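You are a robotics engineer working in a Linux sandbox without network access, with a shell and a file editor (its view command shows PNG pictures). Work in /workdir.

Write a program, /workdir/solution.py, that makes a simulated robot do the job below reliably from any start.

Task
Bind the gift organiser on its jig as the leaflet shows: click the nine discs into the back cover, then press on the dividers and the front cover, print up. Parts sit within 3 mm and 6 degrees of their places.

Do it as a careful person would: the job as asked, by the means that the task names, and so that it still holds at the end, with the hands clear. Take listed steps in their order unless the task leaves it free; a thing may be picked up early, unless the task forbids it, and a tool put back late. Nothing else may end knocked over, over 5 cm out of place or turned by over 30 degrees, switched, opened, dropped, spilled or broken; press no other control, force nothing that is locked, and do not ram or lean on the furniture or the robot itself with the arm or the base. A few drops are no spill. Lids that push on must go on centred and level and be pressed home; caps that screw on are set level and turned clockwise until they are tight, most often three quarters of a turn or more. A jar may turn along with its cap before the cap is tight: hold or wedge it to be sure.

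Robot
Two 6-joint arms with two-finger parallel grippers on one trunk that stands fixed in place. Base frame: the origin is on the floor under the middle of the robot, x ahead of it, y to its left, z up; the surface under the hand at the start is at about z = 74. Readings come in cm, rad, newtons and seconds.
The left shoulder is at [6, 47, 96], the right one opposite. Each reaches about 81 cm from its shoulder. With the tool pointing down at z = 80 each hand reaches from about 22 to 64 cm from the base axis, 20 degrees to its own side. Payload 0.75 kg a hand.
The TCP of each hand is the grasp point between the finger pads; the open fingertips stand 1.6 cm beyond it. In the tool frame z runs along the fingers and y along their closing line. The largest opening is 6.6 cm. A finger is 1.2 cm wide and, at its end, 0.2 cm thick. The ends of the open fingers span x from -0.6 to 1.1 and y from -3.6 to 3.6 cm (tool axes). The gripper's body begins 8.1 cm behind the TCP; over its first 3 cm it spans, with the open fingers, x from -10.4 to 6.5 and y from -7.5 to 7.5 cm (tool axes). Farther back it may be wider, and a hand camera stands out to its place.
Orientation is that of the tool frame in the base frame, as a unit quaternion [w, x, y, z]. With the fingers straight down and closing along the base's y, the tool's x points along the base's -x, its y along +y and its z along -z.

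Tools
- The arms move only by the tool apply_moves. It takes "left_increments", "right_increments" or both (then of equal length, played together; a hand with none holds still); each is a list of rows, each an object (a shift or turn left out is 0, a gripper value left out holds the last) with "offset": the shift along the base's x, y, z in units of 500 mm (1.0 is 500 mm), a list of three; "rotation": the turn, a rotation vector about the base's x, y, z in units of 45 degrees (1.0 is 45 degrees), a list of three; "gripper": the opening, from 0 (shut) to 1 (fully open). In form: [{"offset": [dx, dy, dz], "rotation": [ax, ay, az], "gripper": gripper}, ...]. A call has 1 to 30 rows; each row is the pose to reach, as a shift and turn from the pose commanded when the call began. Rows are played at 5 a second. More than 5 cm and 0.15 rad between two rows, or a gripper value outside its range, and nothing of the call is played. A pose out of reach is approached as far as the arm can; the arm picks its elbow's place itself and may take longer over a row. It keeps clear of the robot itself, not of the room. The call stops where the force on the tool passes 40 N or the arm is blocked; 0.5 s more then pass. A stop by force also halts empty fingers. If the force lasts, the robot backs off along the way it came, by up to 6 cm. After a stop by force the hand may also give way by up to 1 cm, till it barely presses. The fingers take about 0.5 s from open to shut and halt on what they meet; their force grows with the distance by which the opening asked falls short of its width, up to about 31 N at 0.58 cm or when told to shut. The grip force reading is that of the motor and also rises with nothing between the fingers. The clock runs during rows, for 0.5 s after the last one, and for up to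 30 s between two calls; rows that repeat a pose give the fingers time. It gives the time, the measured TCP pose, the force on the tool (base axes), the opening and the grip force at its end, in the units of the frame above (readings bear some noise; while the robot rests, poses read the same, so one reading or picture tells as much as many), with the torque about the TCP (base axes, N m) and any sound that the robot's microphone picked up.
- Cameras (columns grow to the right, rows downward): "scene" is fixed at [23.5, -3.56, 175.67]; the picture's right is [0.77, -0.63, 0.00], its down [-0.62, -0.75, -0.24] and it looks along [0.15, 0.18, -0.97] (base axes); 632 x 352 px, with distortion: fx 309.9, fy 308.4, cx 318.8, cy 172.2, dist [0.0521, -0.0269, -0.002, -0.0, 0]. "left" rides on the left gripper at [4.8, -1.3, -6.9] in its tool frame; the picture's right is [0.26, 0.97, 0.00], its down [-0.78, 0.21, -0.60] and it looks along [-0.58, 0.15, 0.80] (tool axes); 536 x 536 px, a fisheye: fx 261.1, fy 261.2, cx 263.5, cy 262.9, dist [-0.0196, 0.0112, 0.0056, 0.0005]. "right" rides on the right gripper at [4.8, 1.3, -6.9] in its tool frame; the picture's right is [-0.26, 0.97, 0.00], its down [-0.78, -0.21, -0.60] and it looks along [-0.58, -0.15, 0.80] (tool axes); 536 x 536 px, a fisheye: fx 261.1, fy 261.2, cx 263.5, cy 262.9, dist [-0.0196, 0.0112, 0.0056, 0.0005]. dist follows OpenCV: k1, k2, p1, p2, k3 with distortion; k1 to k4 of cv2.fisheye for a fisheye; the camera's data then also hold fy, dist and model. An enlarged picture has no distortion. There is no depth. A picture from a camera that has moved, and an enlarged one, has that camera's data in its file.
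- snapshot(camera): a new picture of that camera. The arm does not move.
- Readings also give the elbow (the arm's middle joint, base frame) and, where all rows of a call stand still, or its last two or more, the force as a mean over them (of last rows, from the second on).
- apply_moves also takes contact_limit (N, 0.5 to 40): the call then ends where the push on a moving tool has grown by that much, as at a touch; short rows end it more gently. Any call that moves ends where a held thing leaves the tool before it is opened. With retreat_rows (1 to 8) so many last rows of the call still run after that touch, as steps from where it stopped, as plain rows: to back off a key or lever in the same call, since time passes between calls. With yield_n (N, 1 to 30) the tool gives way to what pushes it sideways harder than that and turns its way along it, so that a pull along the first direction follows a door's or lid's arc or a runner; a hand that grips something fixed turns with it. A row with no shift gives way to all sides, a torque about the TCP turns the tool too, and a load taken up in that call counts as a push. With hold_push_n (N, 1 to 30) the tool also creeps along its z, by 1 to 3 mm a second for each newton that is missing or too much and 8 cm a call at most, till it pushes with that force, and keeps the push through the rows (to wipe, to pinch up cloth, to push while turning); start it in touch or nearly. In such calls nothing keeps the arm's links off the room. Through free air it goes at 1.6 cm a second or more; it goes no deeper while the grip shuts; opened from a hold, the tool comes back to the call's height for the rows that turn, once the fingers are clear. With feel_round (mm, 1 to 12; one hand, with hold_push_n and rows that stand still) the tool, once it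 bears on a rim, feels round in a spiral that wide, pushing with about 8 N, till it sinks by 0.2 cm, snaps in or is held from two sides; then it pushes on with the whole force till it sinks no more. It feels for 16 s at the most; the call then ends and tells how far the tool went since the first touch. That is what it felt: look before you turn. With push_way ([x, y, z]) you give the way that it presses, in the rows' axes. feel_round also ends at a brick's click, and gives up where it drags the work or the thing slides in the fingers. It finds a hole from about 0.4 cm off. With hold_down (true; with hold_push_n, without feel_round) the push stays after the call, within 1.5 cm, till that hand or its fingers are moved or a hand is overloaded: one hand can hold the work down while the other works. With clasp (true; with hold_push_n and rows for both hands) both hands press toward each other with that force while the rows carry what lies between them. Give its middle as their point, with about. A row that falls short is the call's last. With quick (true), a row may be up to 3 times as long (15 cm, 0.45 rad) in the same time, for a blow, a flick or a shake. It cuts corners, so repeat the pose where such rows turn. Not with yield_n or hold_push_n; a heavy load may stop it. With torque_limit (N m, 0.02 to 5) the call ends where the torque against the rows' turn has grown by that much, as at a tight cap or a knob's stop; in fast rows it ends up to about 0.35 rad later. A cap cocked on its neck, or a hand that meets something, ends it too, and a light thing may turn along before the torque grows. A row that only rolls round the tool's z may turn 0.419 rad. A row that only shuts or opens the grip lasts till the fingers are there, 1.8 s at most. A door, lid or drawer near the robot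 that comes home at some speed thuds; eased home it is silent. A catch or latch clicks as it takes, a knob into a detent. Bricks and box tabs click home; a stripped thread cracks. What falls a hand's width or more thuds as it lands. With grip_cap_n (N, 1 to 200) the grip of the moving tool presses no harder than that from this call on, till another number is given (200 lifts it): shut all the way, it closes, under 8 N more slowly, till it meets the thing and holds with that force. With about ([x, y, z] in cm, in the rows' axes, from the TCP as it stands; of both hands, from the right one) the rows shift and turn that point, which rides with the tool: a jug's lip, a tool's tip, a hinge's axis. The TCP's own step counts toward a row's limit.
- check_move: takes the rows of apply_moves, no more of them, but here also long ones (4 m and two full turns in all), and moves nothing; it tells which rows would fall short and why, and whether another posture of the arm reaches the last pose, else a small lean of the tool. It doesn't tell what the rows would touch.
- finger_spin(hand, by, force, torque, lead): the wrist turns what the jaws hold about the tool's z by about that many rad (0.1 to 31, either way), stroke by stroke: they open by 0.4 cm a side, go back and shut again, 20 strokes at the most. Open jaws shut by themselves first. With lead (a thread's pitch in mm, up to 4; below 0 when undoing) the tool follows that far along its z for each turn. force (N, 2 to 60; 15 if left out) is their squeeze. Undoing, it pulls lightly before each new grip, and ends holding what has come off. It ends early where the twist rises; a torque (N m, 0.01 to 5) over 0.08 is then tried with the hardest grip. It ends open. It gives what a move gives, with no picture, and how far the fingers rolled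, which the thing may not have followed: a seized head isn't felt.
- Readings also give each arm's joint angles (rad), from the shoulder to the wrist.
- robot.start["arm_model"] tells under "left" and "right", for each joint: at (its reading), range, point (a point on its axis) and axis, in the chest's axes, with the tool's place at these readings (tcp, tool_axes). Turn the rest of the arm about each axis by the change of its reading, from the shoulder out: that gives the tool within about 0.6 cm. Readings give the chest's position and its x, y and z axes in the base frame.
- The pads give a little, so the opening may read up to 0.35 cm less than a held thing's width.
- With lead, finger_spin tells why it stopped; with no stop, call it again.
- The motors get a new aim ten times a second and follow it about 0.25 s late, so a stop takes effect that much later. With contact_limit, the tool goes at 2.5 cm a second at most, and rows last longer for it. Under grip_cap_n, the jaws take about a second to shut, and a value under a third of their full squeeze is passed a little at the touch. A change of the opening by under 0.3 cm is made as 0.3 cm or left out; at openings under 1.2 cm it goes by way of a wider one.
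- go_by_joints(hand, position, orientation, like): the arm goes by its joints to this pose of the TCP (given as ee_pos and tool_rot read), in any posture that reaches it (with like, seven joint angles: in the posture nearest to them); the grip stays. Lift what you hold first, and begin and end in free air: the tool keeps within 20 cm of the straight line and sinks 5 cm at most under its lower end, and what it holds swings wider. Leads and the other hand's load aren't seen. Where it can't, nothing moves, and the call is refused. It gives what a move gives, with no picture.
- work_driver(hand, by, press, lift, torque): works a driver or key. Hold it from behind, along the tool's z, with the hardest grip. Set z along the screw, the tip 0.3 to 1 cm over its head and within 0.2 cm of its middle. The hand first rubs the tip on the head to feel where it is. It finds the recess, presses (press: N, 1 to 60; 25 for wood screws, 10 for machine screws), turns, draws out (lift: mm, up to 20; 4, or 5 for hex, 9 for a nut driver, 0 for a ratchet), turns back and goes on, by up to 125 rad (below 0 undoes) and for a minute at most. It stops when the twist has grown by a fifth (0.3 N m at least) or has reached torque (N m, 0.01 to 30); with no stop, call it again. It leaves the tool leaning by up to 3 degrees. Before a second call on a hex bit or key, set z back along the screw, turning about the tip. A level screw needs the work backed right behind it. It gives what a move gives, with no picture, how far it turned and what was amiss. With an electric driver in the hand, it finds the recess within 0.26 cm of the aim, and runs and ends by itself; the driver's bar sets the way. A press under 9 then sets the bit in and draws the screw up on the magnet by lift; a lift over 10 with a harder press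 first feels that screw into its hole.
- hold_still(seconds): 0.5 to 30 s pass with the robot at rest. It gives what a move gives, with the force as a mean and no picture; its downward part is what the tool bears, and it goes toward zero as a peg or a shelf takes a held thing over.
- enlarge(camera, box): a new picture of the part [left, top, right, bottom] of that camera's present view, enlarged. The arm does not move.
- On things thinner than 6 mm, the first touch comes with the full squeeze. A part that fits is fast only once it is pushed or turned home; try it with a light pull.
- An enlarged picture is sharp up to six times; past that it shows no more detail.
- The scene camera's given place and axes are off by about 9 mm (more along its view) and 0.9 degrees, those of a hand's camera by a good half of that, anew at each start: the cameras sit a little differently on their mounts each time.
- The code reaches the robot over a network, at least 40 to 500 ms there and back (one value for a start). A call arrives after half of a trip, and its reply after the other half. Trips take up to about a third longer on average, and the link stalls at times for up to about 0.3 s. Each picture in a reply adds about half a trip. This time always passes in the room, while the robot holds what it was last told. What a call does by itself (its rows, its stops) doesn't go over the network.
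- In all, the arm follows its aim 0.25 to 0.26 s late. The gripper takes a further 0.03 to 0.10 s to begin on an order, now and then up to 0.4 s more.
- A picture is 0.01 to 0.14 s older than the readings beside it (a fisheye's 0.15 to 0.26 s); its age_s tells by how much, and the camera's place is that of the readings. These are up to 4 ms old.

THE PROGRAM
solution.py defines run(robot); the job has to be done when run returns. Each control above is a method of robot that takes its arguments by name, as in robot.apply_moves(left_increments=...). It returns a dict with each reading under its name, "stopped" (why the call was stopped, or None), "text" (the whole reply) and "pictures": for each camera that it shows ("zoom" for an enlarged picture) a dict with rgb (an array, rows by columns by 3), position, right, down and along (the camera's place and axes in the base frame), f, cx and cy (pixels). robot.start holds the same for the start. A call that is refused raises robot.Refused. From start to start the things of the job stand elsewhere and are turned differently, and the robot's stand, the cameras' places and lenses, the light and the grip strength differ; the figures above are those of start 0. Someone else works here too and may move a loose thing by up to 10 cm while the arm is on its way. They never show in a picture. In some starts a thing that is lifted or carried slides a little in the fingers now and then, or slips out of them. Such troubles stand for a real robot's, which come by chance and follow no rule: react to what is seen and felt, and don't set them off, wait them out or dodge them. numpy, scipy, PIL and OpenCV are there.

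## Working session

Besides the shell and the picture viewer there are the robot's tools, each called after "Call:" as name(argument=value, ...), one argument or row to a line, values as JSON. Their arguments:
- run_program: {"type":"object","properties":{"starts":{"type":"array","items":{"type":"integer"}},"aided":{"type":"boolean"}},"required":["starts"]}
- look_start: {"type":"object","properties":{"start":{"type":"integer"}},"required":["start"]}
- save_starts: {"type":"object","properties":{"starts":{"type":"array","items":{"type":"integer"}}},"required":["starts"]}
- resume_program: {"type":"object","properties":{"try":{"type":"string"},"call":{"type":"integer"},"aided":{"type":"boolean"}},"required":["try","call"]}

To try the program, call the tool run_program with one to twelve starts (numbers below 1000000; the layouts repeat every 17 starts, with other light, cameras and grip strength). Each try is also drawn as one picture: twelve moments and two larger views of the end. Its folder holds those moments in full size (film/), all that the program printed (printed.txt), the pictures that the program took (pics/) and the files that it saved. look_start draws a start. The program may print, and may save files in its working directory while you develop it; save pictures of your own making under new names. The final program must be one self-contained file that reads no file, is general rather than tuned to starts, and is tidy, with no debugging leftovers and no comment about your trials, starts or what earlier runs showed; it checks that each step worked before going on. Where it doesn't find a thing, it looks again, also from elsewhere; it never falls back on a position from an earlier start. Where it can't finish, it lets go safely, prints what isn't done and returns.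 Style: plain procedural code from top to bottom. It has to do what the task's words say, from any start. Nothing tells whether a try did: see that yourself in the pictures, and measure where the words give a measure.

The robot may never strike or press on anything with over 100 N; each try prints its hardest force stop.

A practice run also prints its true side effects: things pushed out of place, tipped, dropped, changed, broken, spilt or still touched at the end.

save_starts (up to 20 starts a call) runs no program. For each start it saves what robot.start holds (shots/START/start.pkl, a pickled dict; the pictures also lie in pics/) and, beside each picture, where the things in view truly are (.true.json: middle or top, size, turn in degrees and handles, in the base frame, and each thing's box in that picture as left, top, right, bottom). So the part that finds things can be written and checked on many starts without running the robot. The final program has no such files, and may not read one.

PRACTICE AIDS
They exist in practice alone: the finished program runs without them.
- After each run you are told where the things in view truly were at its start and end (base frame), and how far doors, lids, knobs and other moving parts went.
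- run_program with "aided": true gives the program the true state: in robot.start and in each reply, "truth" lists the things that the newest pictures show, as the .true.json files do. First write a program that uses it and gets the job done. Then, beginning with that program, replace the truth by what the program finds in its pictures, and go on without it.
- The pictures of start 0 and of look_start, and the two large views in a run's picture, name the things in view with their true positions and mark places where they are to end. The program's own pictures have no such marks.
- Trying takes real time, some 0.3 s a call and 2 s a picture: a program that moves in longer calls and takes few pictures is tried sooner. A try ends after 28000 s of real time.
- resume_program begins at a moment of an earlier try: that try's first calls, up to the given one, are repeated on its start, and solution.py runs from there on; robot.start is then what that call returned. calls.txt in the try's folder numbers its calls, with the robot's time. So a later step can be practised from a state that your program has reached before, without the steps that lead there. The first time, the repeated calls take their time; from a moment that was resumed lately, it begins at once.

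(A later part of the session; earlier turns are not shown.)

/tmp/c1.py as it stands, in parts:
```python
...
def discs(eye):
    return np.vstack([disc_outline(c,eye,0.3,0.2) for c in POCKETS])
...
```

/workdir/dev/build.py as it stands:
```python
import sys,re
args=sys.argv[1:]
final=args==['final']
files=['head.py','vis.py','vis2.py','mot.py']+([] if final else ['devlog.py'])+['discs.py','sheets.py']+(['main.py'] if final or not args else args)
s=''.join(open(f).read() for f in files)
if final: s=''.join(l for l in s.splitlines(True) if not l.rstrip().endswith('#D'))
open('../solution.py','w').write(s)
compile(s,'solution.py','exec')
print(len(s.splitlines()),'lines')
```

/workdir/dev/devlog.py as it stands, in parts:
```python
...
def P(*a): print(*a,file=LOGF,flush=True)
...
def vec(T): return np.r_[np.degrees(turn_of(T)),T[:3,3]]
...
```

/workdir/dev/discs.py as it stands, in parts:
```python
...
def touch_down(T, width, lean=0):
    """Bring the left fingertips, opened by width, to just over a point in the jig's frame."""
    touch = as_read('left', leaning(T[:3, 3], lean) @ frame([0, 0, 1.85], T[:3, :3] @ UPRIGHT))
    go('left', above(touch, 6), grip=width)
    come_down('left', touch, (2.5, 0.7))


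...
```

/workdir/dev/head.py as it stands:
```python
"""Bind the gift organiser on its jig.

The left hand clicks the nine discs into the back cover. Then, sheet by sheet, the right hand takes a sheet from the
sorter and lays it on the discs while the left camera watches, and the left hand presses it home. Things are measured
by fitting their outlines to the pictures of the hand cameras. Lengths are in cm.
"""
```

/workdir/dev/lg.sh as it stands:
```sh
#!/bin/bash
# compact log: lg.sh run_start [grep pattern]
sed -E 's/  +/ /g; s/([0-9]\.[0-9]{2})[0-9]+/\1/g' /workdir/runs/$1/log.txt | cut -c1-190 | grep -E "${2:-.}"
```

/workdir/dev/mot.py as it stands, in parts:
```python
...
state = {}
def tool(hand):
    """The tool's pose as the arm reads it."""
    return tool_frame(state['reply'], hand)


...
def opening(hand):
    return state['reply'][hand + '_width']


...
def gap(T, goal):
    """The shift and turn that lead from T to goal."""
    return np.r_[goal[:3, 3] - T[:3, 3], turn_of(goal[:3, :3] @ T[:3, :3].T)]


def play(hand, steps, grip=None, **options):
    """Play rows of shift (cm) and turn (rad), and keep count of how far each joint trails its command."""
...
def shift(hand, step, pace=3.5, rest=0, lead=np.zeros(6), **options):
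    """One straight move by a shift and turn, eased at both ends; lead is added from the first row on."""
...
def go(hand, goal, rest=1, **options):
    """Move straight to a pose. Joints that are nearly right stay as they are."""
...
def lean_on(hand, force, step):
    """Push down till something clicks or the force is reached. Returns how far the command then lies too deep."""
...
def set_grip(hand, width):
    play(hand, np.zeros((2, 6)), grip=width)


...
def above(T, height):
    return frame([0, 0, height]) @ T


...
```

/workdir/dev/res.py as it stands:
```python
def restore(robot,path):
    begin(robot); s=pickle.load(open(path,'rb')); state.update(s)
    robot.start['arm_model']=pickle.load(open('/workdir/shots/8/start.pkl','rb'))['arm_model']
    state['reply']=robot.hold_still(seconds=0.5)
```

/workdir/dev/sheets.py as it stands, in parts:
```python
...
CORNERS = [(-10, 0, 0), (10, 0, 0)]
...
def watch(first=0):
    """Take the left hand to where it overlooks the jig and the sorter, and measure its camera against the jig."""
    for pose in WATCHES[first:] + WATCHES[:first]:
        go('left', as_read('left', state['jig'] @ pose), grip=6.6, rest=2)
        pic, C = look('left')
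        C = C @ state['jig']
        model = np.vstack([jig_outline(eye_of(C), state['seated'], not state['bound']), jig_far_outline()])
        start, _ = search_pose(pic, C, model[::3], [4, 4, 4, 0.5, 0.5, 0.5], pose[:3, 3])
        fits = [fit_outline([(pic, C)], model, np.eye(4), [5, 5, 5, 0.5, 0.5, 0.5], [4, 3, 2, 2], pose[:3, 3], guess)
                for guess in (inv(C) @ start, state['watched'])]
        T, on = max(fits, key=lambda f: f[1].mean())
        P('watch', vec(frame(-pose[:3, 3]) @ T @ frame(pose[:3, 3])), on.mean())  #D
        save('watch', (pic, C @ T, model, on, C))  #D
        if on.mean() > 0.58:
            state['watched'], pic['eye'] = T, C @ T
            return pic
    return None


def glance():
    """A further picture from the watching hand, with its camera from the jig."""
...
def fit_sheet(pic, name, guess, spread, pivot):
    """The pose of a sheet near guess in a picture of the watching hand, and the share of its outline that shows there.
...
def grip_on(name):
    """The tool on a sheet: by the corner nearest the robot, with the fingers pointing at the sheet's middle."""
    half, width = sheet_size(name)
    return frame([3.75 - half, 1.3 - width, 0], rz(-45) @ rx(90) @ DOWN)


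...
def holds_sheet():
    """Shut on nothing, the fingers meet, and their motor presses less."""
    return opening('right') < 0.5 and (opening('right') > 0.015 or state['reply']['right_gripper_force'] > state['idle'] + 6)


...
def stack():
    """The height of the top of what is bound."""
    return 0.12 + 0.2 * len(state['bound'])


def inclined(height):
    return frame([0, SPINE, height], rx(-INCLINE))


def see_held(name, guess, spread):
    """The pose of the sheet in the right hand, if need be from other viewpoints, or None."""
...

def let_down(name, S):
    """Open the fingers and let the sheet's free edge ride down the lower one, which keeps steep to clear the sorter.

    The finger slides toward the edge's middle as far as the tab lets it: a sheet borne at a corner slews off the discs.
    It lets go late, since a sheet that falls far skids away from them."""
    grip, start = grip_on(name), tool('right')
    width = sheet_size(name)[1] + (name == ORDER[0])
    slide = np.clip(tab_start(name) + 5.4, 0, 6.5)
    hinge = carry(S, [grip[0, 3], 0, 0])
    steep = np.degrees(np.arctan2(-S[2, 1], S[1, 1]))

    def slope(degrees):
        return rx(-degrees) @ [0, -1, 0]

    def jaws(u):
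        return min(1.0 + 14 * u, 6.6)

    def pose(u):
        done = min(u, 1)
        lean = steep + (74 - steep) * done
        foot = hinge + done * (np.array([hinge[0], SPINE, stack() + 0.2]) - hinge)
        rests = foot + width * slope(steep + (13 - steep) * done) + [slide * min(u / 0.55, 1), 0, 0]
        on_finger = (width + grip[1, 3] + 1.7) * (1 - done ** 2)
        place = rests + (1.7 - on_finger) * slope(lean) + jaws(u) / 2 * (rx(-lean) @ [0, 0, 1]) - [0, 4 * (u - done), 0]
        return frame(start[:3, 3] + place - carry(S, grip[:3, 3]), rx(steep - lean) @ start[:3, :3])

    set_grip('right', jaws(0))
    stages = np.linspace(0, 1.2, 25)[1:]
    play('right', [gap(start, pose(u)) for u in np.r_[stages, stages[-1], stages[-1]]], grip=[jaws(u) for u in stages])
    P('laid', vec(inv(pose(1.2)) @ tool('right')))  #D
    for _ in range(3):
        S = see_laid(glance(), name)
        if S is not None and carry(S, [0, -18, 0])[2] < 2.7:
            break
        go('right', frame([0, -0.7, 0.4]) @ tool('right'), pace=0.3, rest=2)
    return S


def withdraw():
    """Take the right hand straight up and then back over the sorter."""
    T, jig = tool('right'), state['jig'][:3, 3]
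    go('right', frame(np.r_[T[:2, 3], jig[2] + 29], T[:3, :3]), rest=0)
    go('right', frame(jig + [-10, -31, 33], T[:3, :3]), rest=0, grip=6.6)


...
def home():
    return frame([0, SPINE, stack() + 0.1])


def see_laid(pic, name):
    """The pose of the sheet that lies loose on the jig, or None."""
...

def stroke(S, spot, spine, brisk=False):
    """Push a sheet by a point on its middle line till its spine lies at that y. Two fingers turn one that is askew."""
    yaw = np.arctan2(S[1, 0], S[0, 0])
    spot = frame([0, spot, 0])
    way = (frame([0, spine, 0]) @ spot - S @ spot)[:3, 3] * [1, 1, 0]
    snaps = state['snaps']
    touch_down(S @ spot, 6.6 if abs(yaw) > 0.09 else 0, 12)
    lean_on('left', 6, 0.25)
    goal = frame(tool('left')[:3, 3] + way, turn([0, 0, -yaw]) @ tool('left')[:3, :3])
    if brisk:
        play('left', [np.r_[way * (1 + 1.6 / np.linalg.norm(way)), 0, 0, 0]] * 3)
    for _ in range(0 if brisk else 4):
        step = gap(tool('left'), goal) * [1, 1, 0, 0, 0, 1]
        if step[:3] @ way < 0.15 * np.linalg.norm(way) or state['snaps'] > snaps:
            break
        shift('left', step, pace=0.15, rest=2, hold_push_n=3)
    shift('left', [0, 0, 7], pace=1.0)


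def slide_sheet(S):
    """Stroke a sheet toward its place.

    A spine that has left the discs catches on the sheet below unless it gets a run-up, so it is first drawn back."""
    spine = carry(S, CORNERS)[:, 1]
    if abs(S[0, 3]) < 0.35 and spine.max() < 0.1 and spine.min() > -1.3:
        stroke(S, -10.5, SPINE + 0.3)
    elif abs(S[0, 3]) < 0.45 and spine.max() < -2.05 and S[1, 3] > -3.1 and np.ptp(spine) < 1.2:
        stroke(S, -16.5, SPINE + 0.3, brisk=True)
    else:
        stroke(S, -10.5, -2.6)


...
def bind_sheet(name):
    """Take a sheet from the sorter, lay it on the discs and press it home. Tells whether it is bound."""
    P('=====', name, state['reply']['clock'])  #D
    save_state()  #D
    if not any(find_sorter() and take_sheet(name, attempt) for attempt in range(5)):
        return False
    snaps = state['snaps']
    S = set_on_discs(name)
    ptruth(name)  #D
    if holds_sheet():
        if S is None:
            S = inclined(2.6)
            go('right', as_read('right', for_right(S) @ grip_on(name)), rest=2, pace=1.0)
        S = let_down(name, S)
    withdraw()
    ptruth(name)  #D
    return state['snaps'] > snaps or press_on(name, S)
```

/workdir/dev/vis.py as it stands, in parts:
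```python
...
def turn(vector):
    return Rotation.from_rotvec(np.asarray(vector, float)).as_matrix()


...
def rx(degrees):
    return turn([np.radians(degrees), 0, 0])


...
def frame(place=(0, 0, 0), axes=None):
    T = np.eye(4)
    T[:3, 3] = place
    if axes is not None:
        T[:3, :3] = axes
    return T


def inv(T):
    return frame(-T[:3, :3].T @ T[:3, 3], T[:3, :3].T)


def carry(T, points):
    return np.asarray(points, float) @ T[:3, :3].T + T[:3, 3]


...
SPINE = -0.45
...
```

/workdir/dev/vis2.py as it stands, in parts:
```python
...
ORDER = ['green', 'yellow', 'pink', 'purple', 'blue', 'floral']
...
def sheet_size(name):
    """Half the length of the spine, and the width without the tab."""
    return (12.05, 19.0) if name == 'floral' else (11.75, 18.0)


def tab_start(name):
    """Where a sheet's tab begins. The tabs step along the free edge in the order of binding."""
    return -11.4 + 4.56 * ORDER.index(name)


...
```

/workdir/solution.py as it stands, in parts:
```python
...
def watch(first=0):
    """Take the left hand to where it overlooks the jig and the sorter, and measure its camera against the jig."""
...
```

Call:
resume_program(
  try="032_start178",
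  call=554,
)

```text
start 178: the program crashed; ended at 982 s after 142 calls; force stops 0; side effects: none; picture: runs/037_start178/film.png
truly, at the start (base frame, cm): gold binding disc middle [31.9, 38.4, 76.3], turned -85.0 degrees; gold binding disc middle [32.3, 33.2, 76.3], turned -85.0 degrees; gold binding disc middle [32.7, 28.0, 76.3], turned -85.0 degrees; gold binding disc middle [38.8, 39.0, 76.3], turned -85.0 degrees; gold binding disc middle [39.3, 33.8, 76.3], turned -85.0 degrees; gold binding disc middle [39.7, 28.6, 76.3], turned -85.0 degrees; gold binding disc middle [45.8, 39.5, 76.3], turned -85.0 degrees; gold binding disc middle [46.2, 34.4, 76.3], turned -85.0 degrees; gold binding disc middle [46.7, 29.2, 76.3], turned -85.0 degrees; green budget divider middle [39.4, -19.9, 84.7], turned 90.0 degrees; yellow gifts divider middle [39.4, -10.9, 84.7], turned 90.0 degrees; pink cards divider middle [39.4, -22.9, 84.7], turned 90.0 degrees; purple party divider middle [39.4, -13.9, 84.7], turned 90.0 degrees; blue menu divider middle [39.4, -16.9, 84.7], turned 90.0 degrees; floral front cover middle [39.4, -26.0, 84.7], turned -90.0 degrees; red check back cover middle [39.4, 7.8, 76.7], turned -90.0 degrees
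truly, at the end (base frame, cm): gold binding disc middle [44.9, 21.4, 77.2], turned -93.0 degrees; gold binding disc middle [37.3, 21.8, 77.2], turned -93.0 degrees; gold binding disc middle [29.7, 22.2, 77.2], turned -93.0 degrees; gold binding disc middle [47.4, 21.3, 77.2], turned -93.0 degrees; gold binding disc middle [39.8, 21.7, 77.2], turned -93.0 degrees; gold binding disc middle [32.2, 22.1, 77.2], turned -93.0 degrees; gold binding disc middle [49.9, 21.2, 77.2], turned -94.0 degrees; gold binding disc middle [42.3, 21.6, 77.2], turned -92.0 degrees; gold binding disc middle [34.7, 22.0, 77.2], turned -93.0 degrees; green budget divider middle [39.3, 11.7, 76.8], turned -93.0 degrees; yellow gifts divider middle [39.3, 11.7, 77.0], turned -93.0 degrees; pink cards divider middle [39.3, 11.7, 77.2], turned -93.0 degrees; purple party divider middle [39.3, 11.7, 77.4], turned -93.0 degrees; blue menu divider middle [39.3, 11.7, 77.5], turned -93.0 degrees; floral front cover middle [39.3, 11.7, 77.7], turned -93.0 degrees; red check back cover middle [39.3, 11.7, 76.7], turned -93.0 degrees
[-0.95 -0.81  1.15 -0.11 -2.27  1.04]
-16.5 0 -0.15000000000000002 way [-0.22  2.11] went [-0.41  2.08] [-2.64 -0.06  0.29 -0.09 -1.59  1.08]
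-19.0 0 -0.15000000000000002 way [-0.    1.42] went [-0.22  1.31] [-2.64 -0.12  0.29 -0.11 -1.59  1.08]
-19.4 0 -0.15000000000000002 way [0.01 1.42] went [-0.14  1.31] [-2.64 -0.08  0.27 -0.11 -1.59  1.07]
-19.7 0 -0.15000000000000002 way [0.02 1.42] went [-0.12  1.12] [-5.09 -0.27 -0.04  0.07 -1.    0.84]
-12.0 0 -2.3 way [-0.05 -1.35] went [ 0.07 -1.28] [-4.57 -0.37  1.1  -0.58 -2.29  0.88]
-16.5 0 -0.15000000000000002 way [0.27 2.08] went [0.86 3.31] [-0.25  0.   -0.07  0.09 -0.25  1.22]
-19.2 0 -0.15000000000000002 way [-0.07  0.1 ] went [0. 0.] [-0.28  0.    0.06  0.02 -0.28  1.22]
-12.0 0 -2.3 way [-0.04 -2.02] went [ 0.13 -1.9 ] [-0.27  0.   -0.3   0.07 -0.33  1.23]
Traceback (most recent call last):
  File "solution.py", line 1344, in run
    S=stroke2(S,spot,0,SPINE+0.3)
  File "solution.py", line 1335, in stroke2
    S=see_laid(watch(),'floral'); print(spot[1,3],x,spine,'way',way[:2],'went',(p1-p0)[:2],vec(S))
  File "solution.py", line 1241, in see_laid
    S = see_sheet(pic, name, above(home(), 0.2), [3, 1, 2, 0.4, 0.4, 0.15], (0, 0, 0))
  File "solution.py", line 963, in see_sheet
    S, shown = fit_sheet(pic, name, guess, spread, pivot)
               ~~~~~~~~~^^^^^^^^^^^^^^^^^^^^^^^^^^^^^^^^^
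  File "solution.py", line 946, in fit_sheet
    model, eye = face_outline(name), pic['eye']
                                     ~~~^^^^^^^
TypeError: 'NoneType' object is not subscriptable
```

```bash
cd /workdir/dev && ./lg.sh 037_start178 | cut -c1-150 | grep -v "0. 0. -0.25" | sed -n 26,100p
```

```text
 799.5 l [ 0.34 -0.1 -3.04] 6 p [39.51 -2.3 82.86] F [-1.2, 1.8, 3.8] w 0.0 25.8 
 800.8 l [ 0. -0.09 -1.68] 4 p [39.67 -2.43 81.21] F [-0.4, 1.2, 4.2] w 0.0 25.7 
 808.4 l [0.01 1.42 0. ] 12 {'hold_push_n': 3} p [39.62 -2.28 80.43] F [9.9, -14.6, 8.9] w 0.0 25.8 
 811.1 l [0.1 1.21 0. ] 11 {'hold_push_n': 3} p [39.53 -1.56 80.41] F [9.0, -18.3, 9.6] w 0.0 25.7 
 812.9 l [0.19 0.49 0. ] 6 {'hold_push_n': 3} p [39.54 -1.3 80.41] F [9.2, -18.5, 10.3] w 0.0 26.0 
 814.3 l [0.18 0.23 0. ] 4 {'hold_push_n': 3} p [39.57 -1.18 80.38] F [4.0, -14.4, 9.1] w 0.0 25.5 
 816.2 l [0. 0. 7.] 7 p [39.64 0.83 83.46] F [-1.7, 1.2, -6.2] w 0.0 26.2 
 819.0 l [ 1.26 20.23 18.03] 11 g6.6 p [ 41.67 20.18 102.7 ] F [2.6, -1.8, -5.2] w 6.57 0.0 
watch [-0.95 -2.4 0.22 0.09 -0.11 -0.18] 0.88
sheet floral [-2.64 -0.08 0.27 -0.11 -1.59 1.07] 0.82 [-2.64 -0.08 0.27 -0.11 -1.14 -0.35]
 823.0 l [ -2.06 -22.9 -18.01] 11 g0.0 p [39.34 -1.7 85.6 ] F [-11.2, 14.4, 1.0] w 0.0 26.0 
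 824.7 l [ 0.25 -1.02 -2.6 ] 6 p [39.63 -2.99 83.12] F [-10.9, 12.4, 1.8] w 0.0 25.9 
 826.3 l [-0.16 0.63 -2.28] 5 p [39.34 -2.85 81.31] F [3.1, -3.4, 4.5] w 0.0 25.9 
 835.0 l [0.02 1.42 0. ] 12 {'hold_push_n': 3} p [39.28 -2.77 80.33] F [8.7, -13.7, 10.3] w 0.0 25.4 
 837.8 l [0.15 1.34 0. ] 11 {'hold_push_n': 3} p [39.03 -2.69 80.34] F [10.1, -25.2, 11.1] w 0.0 25.2 
 840.5 l [0.4 1.26 0. ] 11 {'hold_push_n': 3} p [38.9 -2.54 80.34] F [8.0, -26.7, 11.9] w 0.0 25.7 
 843.3 l [0.53 1.11 0. ] 11 {'hold_push_n': 3} p [39.29 -1.73 80.34] F [6.0, -27.1, 13.2] w 0.0 26.2 
 845.3 l [0. 0. 7.] 7 p [39.9 1.67 82.04] F [-1.4, 1.3, -7.0] w 0.0 25.6 
 848.0 l [ 0.93 19.44 19.44] 11 g6.6 p [ 41.34 20.59 102.9 ] F [-1.3, -0.3, -6.7] w 6.6 0.0 
watch [ 1.49 -2.15 0.31 0.5 1.77 0.21] 0.65
sheet floral [-5.09 -0.27 -0.04 0.07 -1. 0.84] 0.80 [-5.09 -0.27 -0.04 0.07 -0.55 -0.58]
 851.9 l [ -1.67 -15.32 -18.19] 9 g0.0 p [39.57 5.51 85.87] F [-10.1, 11.2, 0.9] w 0.0 24.0 
 853.7 l [-0.19 0.03 -3.17] 6 p [39.67 5.41 83.03] F [2.5, -2.4, 4.2] w 0.0 23.5 
 855.0 l [-0.01 -0.03 -1.83] 4 p [39.56 5.41 81.24] F [2.2, -1.8, 4.0] w 0.0 23.6 
 862.6 l [-0.05 -1.35 0. ] 12 {'hold_push_n': 3} p [39.82 4.31 80.22] F [-9.6, 13.9, 6.5] w 0.0 23.7 
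 864.2 l [-0.3 -0.28 0. ] 5 {'hold_push_n': 3} p [39.64 4.1 80.26] F [-3.4, 7.7, 5.4] w 0.0 24.1 
 866.1 l [0. 0. 7.] 7 p [38.97 4.15 84.48] F [-0.8, 2.2, -7.3] w 0.0 24.0 
 868.7 l [ 2.01 16.98 17.02] 10 g6.6 p [ 41.23 20.63 102.61] F [4.3, -3.4, -4.9] w 6.57 0.0 
watch [ 1.52 -1.9 0.42 0.6 1.75 0.24] 0.55
 870.9 l [-3.83 -1.7 -4.14] 5 g6.6 p [37.57 18.94 99.01] F [11.8, -6.0, 2.2] w 6.57 0.1 
watch [ 1.14 -2.06 0. 0.44 2.26 0.13] 0.62
sheet floral [-4.57 -0.37 1.1 -0.58 -2.29 0.88] 0.78 [-4.57 -0.37 1.1 -0.58 -1.84 -0.54]
 874.6 l [ 2.04 -19.47 -13.32] 9 g0.0 p [39.31 -0.4 86.17] F [-12.4, 14.8, -0.9] w 0.0 23.1 
 876.4 l [-0.14 0.2 -3.2 ] 6 p [39.41 -0.39 83.45] F [3.2, -2.9, 4.7] w 0.0 23.5 
 877.8 l [-0.13 0.03 -1.98] 4 p [39.24 -0.38 81.36] F [2.6, -2.4, 3.7] w 0.0 23.1 
 887.5 l [0.27 2.08 0. ] 17 {'hold_push_n': 3} p [39.05 0.46 80.42] F [9.4, -16.2, 8.6] w 0.0 23.0 
 890.3 l [0.46 1.19 0. ] 11 {'hold_push_n': 3} p [39.2 1.3 80.38] F [5.6, -13.8, 9.8] w 0.0 23.0 
 892.0 l [0.31 0.35 0. ] 6 {'hold_push_n': 3} p [40.1 2.88 79.66] F [2.6, -3.3, 4.4] w 0.0 23.4 
 894.0 l [0. 0. 7.] 7 p [39.66 3.34 83.89] F [-1.1, 1.3, -7.2] w 0.0 23.3 
 896.7 l [ 1.23 17.72 17.61] 11 g6.6 p [ 41.58 20.28 102.5 ] F [1.5, -1.7, -5.5] w 6.6 0.1 
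watch [-0.09 -2.67 -0.21 0.29 2.51 -0.03] 0.71
sheet floral [-0.94 0.19 -0.27 0.11 -0.35 0.93] 0.81 [-0.94 0.19 -0.27 0.11 0.1 -0.49]
flat [-0.25 0. -0.07 0.09 -0.25 1.22]
 900.9 l [ -1.86 -21.35 -18.36] 10 g0.0 p [39.38 -0.52 85.22] F [-11.5, 15.8, 0.5] w 0.0 25.6 
 902.6 l [ 0.11 -0.33 -3.16] 6 p [39.73 -0.79 82.49] F [-1.3, 1.9, 4.0] w 0.0 25.6 
 904.0 l [-0.1 -0.19 -1.93] 4 p [39.57 -1.11 80.82] F [3.3, -2.7, 5.0] w 0.0 25.6 
 916.4 l [0. 0. 7.] 7 p [38.98 -0.62 82.4 ] F [-1.3, 1.0, -7.8] w 0.0 26.0 
 919.3 l [ 1.93 21.67 19.09] 12 g6.6 p [ 41.59 20.29 103.1 ] F [9.8, -4.7, -0.8] w 6.54 0.0 
watch [ 2.57 -3.43 -0.03 -0.18 0.84 0.32] 0.49
 921.5 l [-4.08 -1.41 -4.47] 5 g6.6 p [37.58 19.06 98.93] F [11.6, -6.1, 1.9] w 6.54 0.0 
watch [ 0.02 -2.46 -0.96 0.29 2.97 -0.07] 0.73
sheet floral [-0.79 0.01 -0.11 0.07 -0.38 0.95] 0.80 [-0.79 0.01 -0.11 0.07 0.07 -0.47]
flat [-0.28 0. 0.06 0.02 -0.28 1.22]
 925.2 l [ 2.34 -13.23 -14.13] 8 g0.0 p [39.53 6.26 85.76] F [-10.2, 13.0, 0.5] w 0.0 25.8 
 927.0 l [-0.05 -0.06 -3.67] 6 p [39.83 5.86 82.31] F [3.3, -4.3, 4.0] w 0.0 25.8 
 928.3 l [-0.22 0.16 -1.73] 4 p [39.63 6.03 80.62] F [3.5, -3.2, 4.0] w 0.0 26.0 
 937.9 l [-0.04 -2.02 0. ] 16 {'hold_push_n': 3} p [39.72 4.46 79.57] F [-4.8, 9.0, 6.7] w 0.0 25.9 
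 939.6 l [-0.28 -0.43 0. ] 6 {'hold_push_n': 3} p [39.61 4.15 79.57] F [-7.1, 13.4, 6.1] w 0.0 25.4 
 941.6 l [0. 0. 7.] 7 p [38.74 3.94 83.73] F [-0.8, 1.4, -6.8] w 0.0 25.6 
 944.4 l [ 2.24 17.18 17.77] 11 g6.6 p [ 41.43 20.43 102.71] F [0.3, -0.4, -6.3] w 6.6 0.0 
watch [-0.12 -2.6 -0.82 0.35 2.73 -0.05] 0.70
sheet floral [-0.92 0.04 -0.34 0.06 -0.42 0.95] 0.81 [-0.92 0.04 -0.34 0.06 0.03 -0.47]
flat [-0.27 0. -0.3 0.07 -0.33 1.23]
 948.4 l [ -1.77 -22.33 -18.51] 10 g0.0 p [39.67 -1.14 85.22] F [-12.2, 15.8, -0.5] w 0.0 26.0 
 950.1 l [-0.23 -0.46 -3.2 ] 6 p [39.31 -1.73 82.16] F [-3.0, 4.8, 4.0] w 0.0 25.0 
 951.7 l [ 0.26 0.02 -1.65] 5 p [39.47 -2.08 80.56] F [-1.7, 1.3, 3.5] w 0.0 25.8 
 968.1 l [0.04 0.18 0. ] 4 {'hold_push_n': 3} p [39.51 -2.02 77.47] F [-3.5, 3.6, 5.4] w 0.0 24.8 
 969.5 l [0.06 0.27 0. ] 4 {'hold_push_n': 3} p [39.6 -2.11 77.31] F [4.3, -7.1, 7.0] w 0.0 25.4 
 971.0 l [-0.03 0.36 0. ] 5 {'hold_push_n': 3} p [39.59 -2.16 77.23] F [10.5, -16.1, 6.8] w 0.0 25.5 
 972.6 l [-0.02 0.41 0. ] 5 {'hold_push_n': 3} p [39.58 -2.15 77.24] F [3.9, -9.1, 8.5] w 0.0 26.2 
 974.6 l [0. 0. 7.] 7 p [38.92 -0.76 80.35] F [-1.9, 1.1, -6.5] w 0.0 25.2 
 977.5 l [ 2.08 21.9 21.15] 12 g6.6 p [ 41.77 20.43 102.84] F [-0.5, -1.7, -5.5] w 6.6 0.1 
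watch [ 6.2 -3.98 -1.19 -0.26 0.73 0.43] 0.45
 979.7 l [-4.37 -1.5 -4.38] 5 g6.6 p [37.63 19. 98.86] F [13.5, -6.5, 1.5] w 6.6 0.0 
watch [ 6.02 -2.56 -2.59 0.15 1.57 0.19] 0.50
```

```bash
cd /workdir/dev
cat ../runs/029_start20/printed.txt | cut -c1-200; tail -45 ../runs/029_start20/solution.py; cat ../runs/030_start20/printed.txt | cut -c1-200; for s in 11 12 20 0 1 5; do ./lg.sh 028_start$s | awk "/===== /{p=0} /===== blue/{p=1} p" | grep -B2 -A2 '^laid' | grep -v glance | cut -c1-130; done
```

```text
    withdraw()
    ptruth(name)  #D
    return state['snaps'] > snaps or press_on(name, S)
def restore(robot,path):
    begin(robot); s=pickle.load(open(path,'rb')); state.update(s)
    robot.start['arm_model']=pickle.load(open('/workdir/shots/8/start.pkl','rb'))['arm_model']
    state['reply']=robot.hold_still(seconds=0.5)

def ladder(name, S, marks):
    grip, start = grip_on(name), tool('right')
    width = sheet_size(name)[1] + (name == ORDER[0])
    slide = np.clip(tab_start(name) + 5.4, 0, 6.5)
    hinge = carry(S, [grip[0, 3], 0, 0])
    steep = np.degrees(np.arctan2(-S[2, 1], S[1, 1]))
    def slope(degrees): return rx(-degrees) @ [0, -1, 0]
    def jaws(u): return min(1.0 + 14 * u, 6.6)
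    def pose(u):
        done = min(u, 1)
        lean = steep + (74 - steep) * done
        foot = hinge + done * (np.array([hinge[0], SPINE, stack() + 0.2]) - hinge)
        rests = foot + width * slope(steep + (13 - steep) * done) + [slide * min(u / 0.55, 1), 0, 0]
        on_finger = (width + grip[1, 3] + 1.7) * (1 - done ** 2)
        place = rests + (1.7 - on_finger) * slope(lean) + jaws(u) / 2 * (rx(-lean) @ [0, 0, 1]) - [0, 4 * (u - done), 0]
        return frame(start[:3, 3] + place - carry(S, grip[:3, 3]), rx(steep - lean) @ start[:3, :3])
    set_grip('right', jaws(0))
    u0=0; cur=S
    for u1 in marks:
        if u1>0:
            st=np.arange(u0+0.05,u1+0.01,0.05)
            play('right',[gap(pose(u0),pose(u)) for u in st],grip=[jaws(u) for u in st])
        u0=u1
        pic=glance()
        g=frame([0,SPINE-0.2,stack()+.3],rx(-(steep + (13 - steep) * min(u1,1))))
        cur=see_sheet(pic,name,g,[4,2,3,.4,.7,.4],(0,0,0))
        P('U',u1,None if cur is None else (vec(cur),carry(cur,CORNERS).ravel()),vec(inv(pose(u1))@tool('right')))
        z=state['robot'].enlarge(camera='left',box=[60,20,400,360])
    return cur

def run(robot):
    restore(robot,'/workdir/runs/028_start20/state13.pkl')
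    state['slots']={5:'floral'}
    watch()
    S=see_held('blue',inclined(1.3),[2,2,2,.5,.5,.5])
    ladder('blue',S,[0,.1,.2,.3,.4,.5,.6,.7,.8,.9,1.0,1.1,1.2])
    ptruth('blue')
U 0.7 [-32.49  -0.02  -0.19   0.01  -0.29   0.83] 0.91 0
U 0.8 [-28.36  -0.01  -0.17   0.01  -0.28   0.89] 0.92 0
U 0.9 [-24.94   0.01  -0.16   0.01  -0.27   0.9 ] 0.95 0
U 1.0 [-21.58   0.03  -0.12   0.01  -0.26   0.94] 0.93 0
U 1.1 [ 0.19 -0.36  0.58 -0.04 -0.43  1.14] 0.9 0
 716.6 r [0. 0. 0.] 2 g1.0 p [31.92 7.85 91.52] F [-2.8, -6.3, 2.8] w 1.03 0.0 
 722.4 r [ 6.56 -6.81 -7.79] 26 g6.6 p [38.49 0.91 82.79] F [2.0, 8.4, -0.9] w 6.61 0.1 
laid [ 0.76 0.69 -0.73 0.76 -0.5 0.7 ]
sheet blue [-5.2 0.3 -3.55 0.57 -1.84 1.52] 0.66 [-5.2 0.3 -3.55 0.57 -1.39 0.3 ]
 800.7 r [0. 0. 0.] 2 g1.0 p [32.17 8.11 91.57] F [-0.9, 2.9, 3.2] w 1.02 0.1 
 806.8 r [ 6.45 -6.78 -7.74] 26 g6.6 p [38.55 1.18 83.13] F [2.4, 5.3, 0.5] w 6.59 0.0 
laid [ 0.35 0.62 -0.68 0.66 -0.48 0.54]
sheet blue [-12.3 -0.03 -1.8 0.16 -1.71 1.01] 0.92 [-12.3 -0.03 -1.8 0.16 -1.26 -0.21]
 739.2 r [0. 0. 0.] 2 g1.0 p [42.53 7.64 91.63] F [1.8, 3.7, 1.2] w 1.03 0.1 
 745.1 r [ 6.53 -6.75 -7.76] 26 g6.6 p [48.63 0.84 82.59] F [5.7, 9.4, -0.7] w 6.6 0.0 
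laid [ 0.28 0.95 -0.85 1.13 -0.43 0.6 ]
sheet blue [-11.31 -0.1 -0.71 0.05 -1.59 1.01] 0.92 [-11.31 -0.1 -0.71 0.05 -1.14 -0.21]
 712.6 r [0. 0. 0.] 2 g1.0 p [36.55 13.25 91.24] F [-3.0, -7.1, 2.8] w 1.04 0.0 
 718.4 r [ 6.5 -6.8 -7.64] 26 g6.6 p [42.86 6.3 82.23] F [5.3, 11.8, -2.2] w 6.6 0.0 
laid [ 1.23 0.32 -0.85 1.02 -0.81 0.88]
sheet blue [-0.02 -0.06 0.88 0.01 -0.43 1.07] 0.92 [-0.02 -0.06 0.88 0.01 0.02 -0.15]
 622.5 r [0. 0. 0.] 2 g1.0 p [36.83 13.15 91.78] F [-1.4, -3.6, 3.2] w 1.03 0.1 
 628.3 r [ 6.46 -6.72 -7.74] 26 g6.6 p [43.1 6.26 82.75] F [4.6, 11.9, -2.5] w 6.6 0.0 
laid [ 1.19 0.24 -0.65 1. -0.66 0.82]
sheet blue [ 0.51 -0.02 -0.3 -0.01 -0.37 1.26] 0.91 [ 0.51 -0.02 -0.3 -0.01 0.08 0.04]
 715.4 r [0. 0. 0.] 2 g1.0 p [32.56 7.53 91. ] F [0.0, 0.9, 3.0] w 1.04 0.1 
 721.2 r [ 6.45 -6.85 -7.57] 26 g6.6 p [38.68 0.62 82.56] F [2.1, 6.3, 0.6] w 6.61 0.0 
laid [ 0.62 0.41 -0.89 0.81 -0.44 0.41]
sheet blue [ 0.43 -0.01 -0.04 -0.01 -0.32 1.38] 0.89 [ 0.43 -0.01 -0.04 -0.01 0.13 0.16]
```

```bash
cd /workdir/dev; ./lg.sh 029_start20 '^U| r \[' | cut -c1-200; echo; tail -32 ../runs/030_start20/solution.py;  ./lg.sh 030_start20 ' r \[' | cut -c1-200
```

```text
 748.1 r [0. 0. 0.] 2 g1.0 p [42.44 7.65 91.23] F [1.0, 3.0, 2.6] w 1.03 0.1 
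U 0 (array([-55. , 1.03, -0.27, -0.01, -0.25, 0.75]), array([-10.01, -0.13, 0.88, 9.99, -0.37, 0.62])) [-0.04 0.03 -0.1 0.01 -0.55 0.12]
 750.3 r [ 1.18 -0.58 -0.43] 2 g2.4 p [43.28 7.03 90.77] F [-8.7, -16.5, 1.9] w 2.42 0.4 
U 0.1 (array([-50.01, 0.72, -0.12, 0.08, -0.24, 0.71]), array([-9.92, -0.17, 0.81, 10.07, -0.31, 0.61])) [ 0.05 0.38 -0.26 0.27 -0.6 -0.11]
 752.6 r [ 1.18 -0.52 -0.5 ] 2 g3.8 p [44.46 6.55 90.23] F [-7.8, -15.8, 1.4] w 3.81 0.5 
U 0.2 (array([-46.13, 0.44, -0.03, 0.08, -0.31, 0.67]), array([-9.92, -0.28, 0.74, 10.08, -0.35, 0.6 ])) [-0.12 0.34 -0.28 0.32 -0.58 -0.06]
 754.8 r [ 1.18 -0.45 -0.56] 2 g5.2 p [45.69 6.1 89.7 ] F [-9.7, -16.4, 1.5] w 5.18 0.2 
U 0.3 (array([-41.66, 0.38, -0.02, 0.08, -0.34, 0.74]), array([-9.92, -0.32, 0.8 , 10.08, -0.37, 0.68])) [-0.22 0.47 -0.16 0.28 -0.56 -0.03]
 757.1 r [ 1.18 -0.38 -0.61] 2 g6.6 p [46.8 5.71 89.1 ] F [-9.4, -17.4, 1.0] w 6.6 0.0 
U 0.4 (array([-37.07, 0.38, 0.04, 0.08, -0.35, 0.76]), array([-9.92, -0.33, 0.82, 10.08, -0.36, 0.7 ])) [-0.17 0.4 -0.27 0.33 -0.56 -0.08]
 759.3 r [ 1.18 -0.93 -0.95] 2 g6.6 p [48.02 4.71 88.23] F [-5.9, -8.2, 3.1] w 6.6 0.1 
U 0.5 (array([-31.37, 0.39, -0.28, 0.1 , -0.28, 0.83]), array([-9.9 , -0.21, 0.88, 10.1 , -0.34, 0.78])) [-0.15 0.2 0.24 0.25 -0.59 -0.11]
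 761.7 r [ 0.59 -0.86 -0.95] 2 g6.6 p [48.73 4.05 87.51] F [-3.2, -4.6, 3.0] w 6.6 0.0 
U 0.6 (array([-28.21, 0.53, -0.23, 0.09, -0.29, 0.84]), array([-9.91, -0.23, 0.91, 10.09, -0.35, 0.76])) [-0.34 0.27 0.13 0.08 -0.32 -0.11]
 763.9 r [ 0. -0.77 -0.94] 2 g6.6 p [48.71 3.33 86.55] F [2.0, 3.6, 3.3] w 6.6 0.1 
U 0.7 (array([-23.76, 0.43, -0.16, 0.08, -0.27, 0.89]), array([-9.92, -0.23, 0.95, 10.08, -0.32, 0.82])) [-0.42 0.17 0.08 0.13 -0.28 -0.1 ]
 766.2 r [ 0. -0.68 -0.92] 2 g6.6 p [48.79 2.65 85.84] F [1.5, 3.7, 3.2] w 6.6 0.1 
U 0.8 (array([-19.57, 0.46, -0.13, 0.08, -0.28, 0.9 ]), array([-9.92, -0.24, 0.97, 10.08, -0.31, 0.82])) [-0.6 -0.02 0.43 -0.07 -0.22 -0.18]
 768.4 r [ 0. -0.57 -0.9 ] 2 g6.6 p [48.85 2.15 84.9 ] F [0.7, -0.6, 3.3] w 6.6 0.1 
U 0.9 (array([-17.2 , 0.41, -0.83, 0.01, -0.69, 0.95]), array([-9.99, -0.54, 1. , 10.01, -0.84, 0.9 ])) [-0.74 0.12 0.2 -0.06 -0.16 -0.09]
 770.8 r [ 0. -0.46 -0.86] 2 g6.6 p [48.79 1.67 84.06] F [0.0, -0.4, 3.6] w 6.6 0.0 
U 1.0 (array([ 0.65, 0.28, -0.01, 0.04, -0.46, 1.04]), array([-9.96, -0.46, 1.09, 10.04, -0.46, 1. ])) [-0.87 0.1 0.32 -0.04 -0.18 -0.15]
 773.0 r [ 0. -0.4 0. ] 2 g6.6 p [48.68 1.11 83.3 ] F [2.9, 7.3, 2.2] w 6.6 0.0 
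U 1.1 (array([ 0.63, 0.32, 0.03, 0.03, -0.46, 1.04]), array([-9.97, -0.46, 1.09, 10.03, -0.45, 0.98])) [-0.02 0.38 -0.37 0.53 -0.53 0.27]
 775.2 r [ 0. -0.4 0. ] 2 g6.6 p [48.58 0.56 82.56] F [6.0, 11.5, -1.1] w 6.6 0.1 
U 1.2 (array([ 0.71, 0.29, 0. , 0.03, -0.46, 1.05]), array([-9.97, -0.46, 1.1 , 10.03, -0.45, 1. ])) [ 0.47 0.78 -0.77 1.08 -0.86 0.69]

    steep = np.degrees(np.arctan2(-S[2, 1], S[1, 1]))
    def slope(degrees): return rx(-degrees) @ [0, -1, 0]
    def jaws(u): return min(1.0 + 14 * u, 6.6)
    def pose(u):
        done = min(u, 1)
        lean = steep + (lean_end - steep) * done
        foot = hinge + done * (np.array([hinge[0], SPINE, stack() + 0.2]) - hinge)
        rests = foot + width * slope(steep + (last - steep) * done) + [slide * min(u / 0.55, 1), 0, 0]
        on_finger = (width + grip[1, 3] + 1.7) * (1 - done ** 2)
        place = rests + (1.7 - on_finger) * slope(lean) + jaws(u) / 2 * (rx(-lean) @ [0, 0, 1]) - [0, 4 * (u - done), 0]
        return frame(start[:3, 3] + place - carry(S, grip[:3, 3]), rx(steep - lean) @ start[:3, :3])
    set_grip('right', jaws(0))
    u0=0; cur=S
    for u1 in stops:
        st=np.arange(u0+0.05,u1+0.01,0.05)
        play('right',[gap(pose(u0),pose(u)) for u in np.r_[st,st[-1]]],grip=[jaws(u) for u in st])
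        u0=u1
        pic=glance()
        g=frame([0,SPINE-0.2,stack()+.3],rx(-(steep + (last - steep) * min(u1,1))))
        f=[fit_sheet(pic,name,gg,[4,2,3,.4,.7,.4],(0,0,0)) for gg in (g,above(home(),.2))]
        cur,sh=max(f,key=lambda a:a[1])
        print('U',u1,vec(cur),round(sh,2),state['reply']['text'].count('thud'))
        if cur[2,1]>-0.1: break
    return cur

def run(robot):
    restore(robot,'/workdir/runs/028_start20/state13.pkl')
    state['slots']={5:'floral'}
    watch()
    S=see_held('blue',inclined(1.3),[2,2,2,.5,.5,.5])
    ladder('blue',S,27,74,[.7,.8,.9,1.0,1.1,1.2,1.3,1.4])
    ptruth('blue')
 742.9 r [0. 0. 0.] 2 g1.0 p [42.42 7.7 91.41] F [0.8, 5.3, 4.1] w 1.03 0.1 
 746.6 r [ 6.5 -3.03 -2.45] 15 g6.6 p [48.71 4.74 88.33] F [3.2, 6.1, 1.5] w 6.6 0.0 
 749.3 r [ 0. -0.66 -0.46] 3 g6.6 p [48.69 4.04 87.48] F [4.4, 9.0, -0.1] w 6.6 0.0 
 752.1 r [ 0. -0.62 -0.43] 3 g6.6 p [48.71 3.41 86.82] F [5.1, 11.0, 0.2] w 6.6 0.1 
 754.8 r [ 0. -0.56 -0.39] 3 g6.6 p [48.64 2.86 86.42] F [5.5, 7.2, -2.0] w 6.6 0.2 
 757.5 r [ 0. -0.4 0. ] 3 g6.6 p [48.57 2.27 85.6 ] F [10.0, 16.2, -2.7] w 6.6 0.0 
```

```bash
cd /workdir/dev
python3 - <<'EOF'
s=open('sheets.py').read()
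a=s.index("def let_down(name, S):"); b=s.index("def withdraw():")
s=s[:a]+'''def let_down(name, S):
    """Open the fingers and let the sheet's free edge ride down the lower one, which keeps steep to clear the sorter.

    The finger slides toward the edge's middle as far as the tab lets it: a sheet borne at a corner slews off the discs.
    It bears the sheet as long as it can, since one that falls far skids away from them."""
    grip, start = grip_on(name), tool('right')
    width = sheet_size(name)[1] + (name == ORDER[0])
    slide = np.clip(tab_start(name) + 5.4, 0, 6.5)
    hinge = carry(S, [grip[0, 3], 0, 0])
    steep = np.degrees(np.arctan2(-S[2, 1], S[1, 1]))

    def slope(degrees):
        return rx(-degrees) @ [0, -1, 0]

    def jaws(u):
        return min(1.0 + 14 * u, 3.8)

    def pose(u):
        lean = steep + (74 - steep) * u
        foot = hinge + u * (np.array([hinge[0], SPINE, stack() + 0.2]) - hinge)
        rests = foot + width * slope(steep + (13 - steep) * u) + [slide * min(u / 0.55, 1), 0, 0]
        on_finger = (width + grip[1, 3] + 1.7) * (1 - u ** 2)
        place = rests + (1.7 - on_finger) * slope(lean) + jaws(u) / 2 * (rx(-lean) @ [0, 0, 1])
        return frame(start[:3, 3] + place - carry(S, grip[:3, 3]), rx(steep - lean) @ start[:3, :3])

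    set_grip('right', jaws(0))
    stages = np.linspace(0, 0.95, 20)[1:]
    play('right', [gap(start, pose(u)) for u in np.r_[stages, stages[-1], stages[-1]]], grip=[jaws(u) for u in stages])
    P('laid', vec(inv(pose(0.95)) @ tool('right')))  #D


def see_sloping(pic, name):
    """The pose of the sheet whose free edge still rests on the finger, or None."""
    spread = [4, 2, 3, 0.4, 0.7, 0.4]
    fits = [fit_sheet(pic, name, above(home(), 0.1) @ frame(axes=rx(-a)), spread, (0, 0, 0)) for a in (0, 12, 20)]
    S, shown = max(fits, key=lambda f: f[1])
    return S if shown > 0.7 and S[2, 1] < -0.12 else None


def slip_off(name):
    """Draw the finger from under the sheet's edge in short jerks. Returns the pose of the sheet, or None.

    A sheet that clings to the pad and comes along is pushed back and raised a little, which loosens it."""
    for _ in range(7):
        pic = glance()
        S = see_sloping(pic, name)
        if S is None:
            return see_laid(pic, name)
        drawn = min(SPINE - S[1, 3], 1.2)
        P('sloping', vec(S))  #D
        if drawn > 0.15:
            set_grip('right', opening('right') - 2 * drawn)
            go('right', frame([0, 0.2, 0.7]) @ tool('right'), pace=0.4, rest=2)
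        if opening('right') < 5.8:
            set_grip('right', opening('right') + 1.4)
        else:
            go('right', frame([0, -0.6, 0.3]) @ tool('right'), pace=0.7, rest=2)
    return None


'''+s[b:]
s=s.replace("        S = let_down(name, S)\n","        let_down(name, S)\n        S = slip_off(name)\n")
open('sheets.py','w').write(s)
EOF
cat > e24.py <<'EOF'

def run(robot):
    restore(robot,'/workdir/runs/028_start20/state13.pkl')
    state['slots']={5:'floral'}
    watch()
    S=see_held('blue',inclined(1.3),[2,2,2,.5,.5,.5])
    let_down('blue',S)
    S=slip_off('blue'); print(vec(S))
EOF
python3 build.py res.py e24.py
```

```text
1349 lines
```

Call:
resume_program(
  try="028_start20",
  call=510,
)

```text
start 20: the program ran to its end; ended at 753 s after 11 calls; force stops 0; side effects: none; picture: runs/038_start20/film.png
truly, at the start (base frame, cm): gold binding disc middle [43.4, 39.5, 76.3], turned -87.0 degrees; gold binding disc middle [43.7, 34.3, 76.3], turned -87.0 degrees; gold binding disc middle [44.0, 29.1, 76.3], turned -87.0 degrees; gold binding disc middle [50.4, 39.9, 76.3], turned -87.0 degrees; gold binding disc middle [50.7, 34.7, 76.3], turned -87.0 degrees; gold binding disc middle [51.0, 29.5, 76.3], turned -87.0 degrees; gold binding disc middle [57.3, 40.3, 76.3], turned -87.0 degrees; gold binding disc middle [57.6, 35.1, 76.3], turned -87.0 degrees; gold binding disc middle [57.9, 29.9, 76.3], turned -87.0 degrees; green budget divider middle [50.4, -20.8, 84.7], turned 81.0 degrees; yellow gifts divider middle [51.8, -11.9, 84.7], turned 81.0 degrees; pink cards divider middle [49.9, -23.8, 84.7], turned 81.0 degrees; purple party divider middle [51.3, -14.9, 84.7], turned 81.0 degrees; blue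 menu divider middle [50.9, -17.9, 84.7], turned 81.0 degrees; floral front cover middle [49.5, -26.8, 84.7], turned -99.0 degrees; disc holder middle [50.7, 34.7, 74.8], turned -87.0 degrees
truly, at the end (base frame, cm): gold binding disc middle [54.5, 17.8, 77.2], turned -89.0 degrees; gold binding disc middle [46.9, 17.8, 77.2], turned -90.0 degrees; gold binding disc middle [39.2, 17.8, 77.2], turned -90.0 degrees; gold binding disc middle [57.0, 17.8, 77.2], turned -89.0 degrees; gold binding disc middle [49.4, 17.8, 77.2], turned -90.0 degrees; gold binding disc middle [41.8, 17.8, 77.2], turned -90.0 degrees; gold binding disc middle [59.6, 17.9, 77.2], turned -90.0 degrees; gold binding disc middle [51.9, 17.8, 77.2], turned -90.0 degrees; gold binding disc middle [44.3, 17.8, 77.2], turned -90.0 degrees; green budget divider middle [49.4, 7.8, 76.8], turned -90.0 degrees; yellow gifts divider middle [49.4, 7.8, 77.0], turned -90.0 degrees; pink cards divider middle [49.4, 7.8, 77.2], turned -90.0 degrees; purple party divider middle [49.4, 7.8, 77.4], turned -90.0 degrees; blue menu divider middle [49.4, 7.8, 77.6], turned -90.0 degrees; floral front cover middle [49.6, -26.7, 84.7], turned -99.0 degrees; red check back cover middle [49.4, 7.8, 76.7], turned -90.0 degrees
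[ 0.21  0.   -0.67 -0.01 -0.43  1.01]
```

```bash
cd /workdir/dev && ./lg.sh 038_start20 | grep -v glance | cut -c1-140
```

```text
 740.2 l [-0.64 0.45 -1.4 ] 4 g6.6 p [ 51.09 20.69 101.67] F [14.3, -4.5, 3.5] w 6.58 0.0 
watch [-0.17 -0.3 0.13 0.18 -0.22 0.03] 0.45
 742.6 l [-3.55 -2. -2.69] 5 g6.6 p [47.49 18.83 98.75] F [16.2, -5.5, 1.3] w 6.58 0.1 
watch [-1.34 -0.1 0.32 0.21 0.33 0.07] 0.41
 745.2 l [ 7.37 -0.12 -1.11] 6 g6.6 p [54.52 18.7 98.93] F [-22.1, 8.5, -6.1] w 6.58 0.1 
watch [-0.8 -0.97 -0.01 -0.3 -0.07 0.04] 0.45
sheet blue [-57.76 0.08 0.1 -0.11 -0.39 0.79] 0.75 [ 0.24 0.03 0.12 -0.08 0.45 -0.29]
 748.0 r [0. 0. 0.] 2 g1.0 p [42.42 7.64 91.22] F [0.6, 3.1, 3.4] w 1.03 0.2 
 752.9 r [ 6.47 -7.1 -7.2 ] 21 g3.8 p [48.76 0.75 84.49] F [1.0, 0.8, 3.0] w 3.82 0.1 
laid [-0.7 0.36 0.33 -0.09 0.28 -0.33]
sheet blue [ 0.07 0.09 -0.54 -0.03 -0.44 0.97] 0.95 [ 0.07 0.09 -0.54 -0.03 0.01 -0.15]
sheet blue [ 0.06 0.09 -0.54 -0.03 -0.44 0.96] 0.95 [12.06 0.15 -0.53 -0.03 0.04 -0.15]
sheet blue [-0.88 -0.11 -0.38 -0.05 -0.48 0.87] 0.84 [19.12 -0.05 -0.39 -0.05 0.06 -0.25]
sheet blue [ 0.12 0.08 -0.54 -0.03 -0.44 0.98] 0.95 [ 0.12 0.08 -0.54 -0.03 0.01 -0.24]
flat [ 0.21 0. -0.67 -0.01 -0.43 1.01]
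```

```bash
cd /workdir/dev
python3 - <<'EOF'
s=open('sheets.py').read()
a=s.index("def stroke(S,"); b=s.index("def slide_sheet(")
s=s[:a]+'''def stroke(S, spot, spine):
    """Push a sheet by a point on its face till its spine lies at that y. Two fingers turn one that is askew."""
    yaw = np.arctan2(S[1, 0], S[0, 0])
    way = (carry(frame([0, spine, 0]), spot) - carry(S, spot)) * [1, 1, 0]
    snaps, level = state['snaps'], np.array([1, 1, 0, 0, 0, 1])
    touch_down(S @ frame(spot), 6.6 if abs(yaw) > 0.09 else 0, 12)
    lean_on('left', 6, 0.25)
    goal = frame(tool('left')[:3, 3] + way, turn([0, 0, -yaw]) @ tool('left')[:3, :3])
    ahead = np.zeros(6)
    for _ in range(4):
        before = tool('left')
        step = gap(before, goal) * level
        if step[:3] @ way < 0.15 * np.linalg.norm(way) or np.linalg.norm(ahead[:3]) > 2.0 or state['snaps'] > snaps:
            break
        shift('left', step, pace=0.15, rest=2, hold_push_n=3)
        ahead += step - gap(before, tool('left')) * level
    shift('left', [0, 0, 7], pace=1.0, lead=-ahead)


'''+s[b:]
s=s.replace("if on.mean() > 0.58:","if on.mean() > (0.38 if holds_sheet() else 0.55):")
open('sheets.py','w').write(s)
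EOF
cat > e25.py <<'EOF'

def st(S,spot,spine):
    stroke(S,spot,spine)
    S=see_laid(watch(),'floral'); print(spot,spine,vec(S),carry(S,CORNERS)[:,1],vec(state['watched'])[3:])
    return S

def run(robot):
    restore(robot,'/workdir/runs/032_start178/state14.pkl')
    state['slots']={}
    S=see_laid(watch(),'floral'); print(vec(S))
    for spot in ((-10,-17,0),(-10,-17,0),(-8,-18,0),(-11,-18.3,0),(-10,-14,0)):
        if S[1,3]<-1.7: S=st(S,(0,-16.5,0),SPINE+0.3)
        S=st(S,spot,SPINE+0.3)
        if carry(S,CORNERS)[:,1].max()>-1.3:
            S=st(S,(0,-16.5,0),SPINE+0.3)
            if S[1,3]>-1.3: S=st(S,(0,-12,0),-2.3)
EOF
python3 build.py res.py e25.py
```

```text
1357 lines
```

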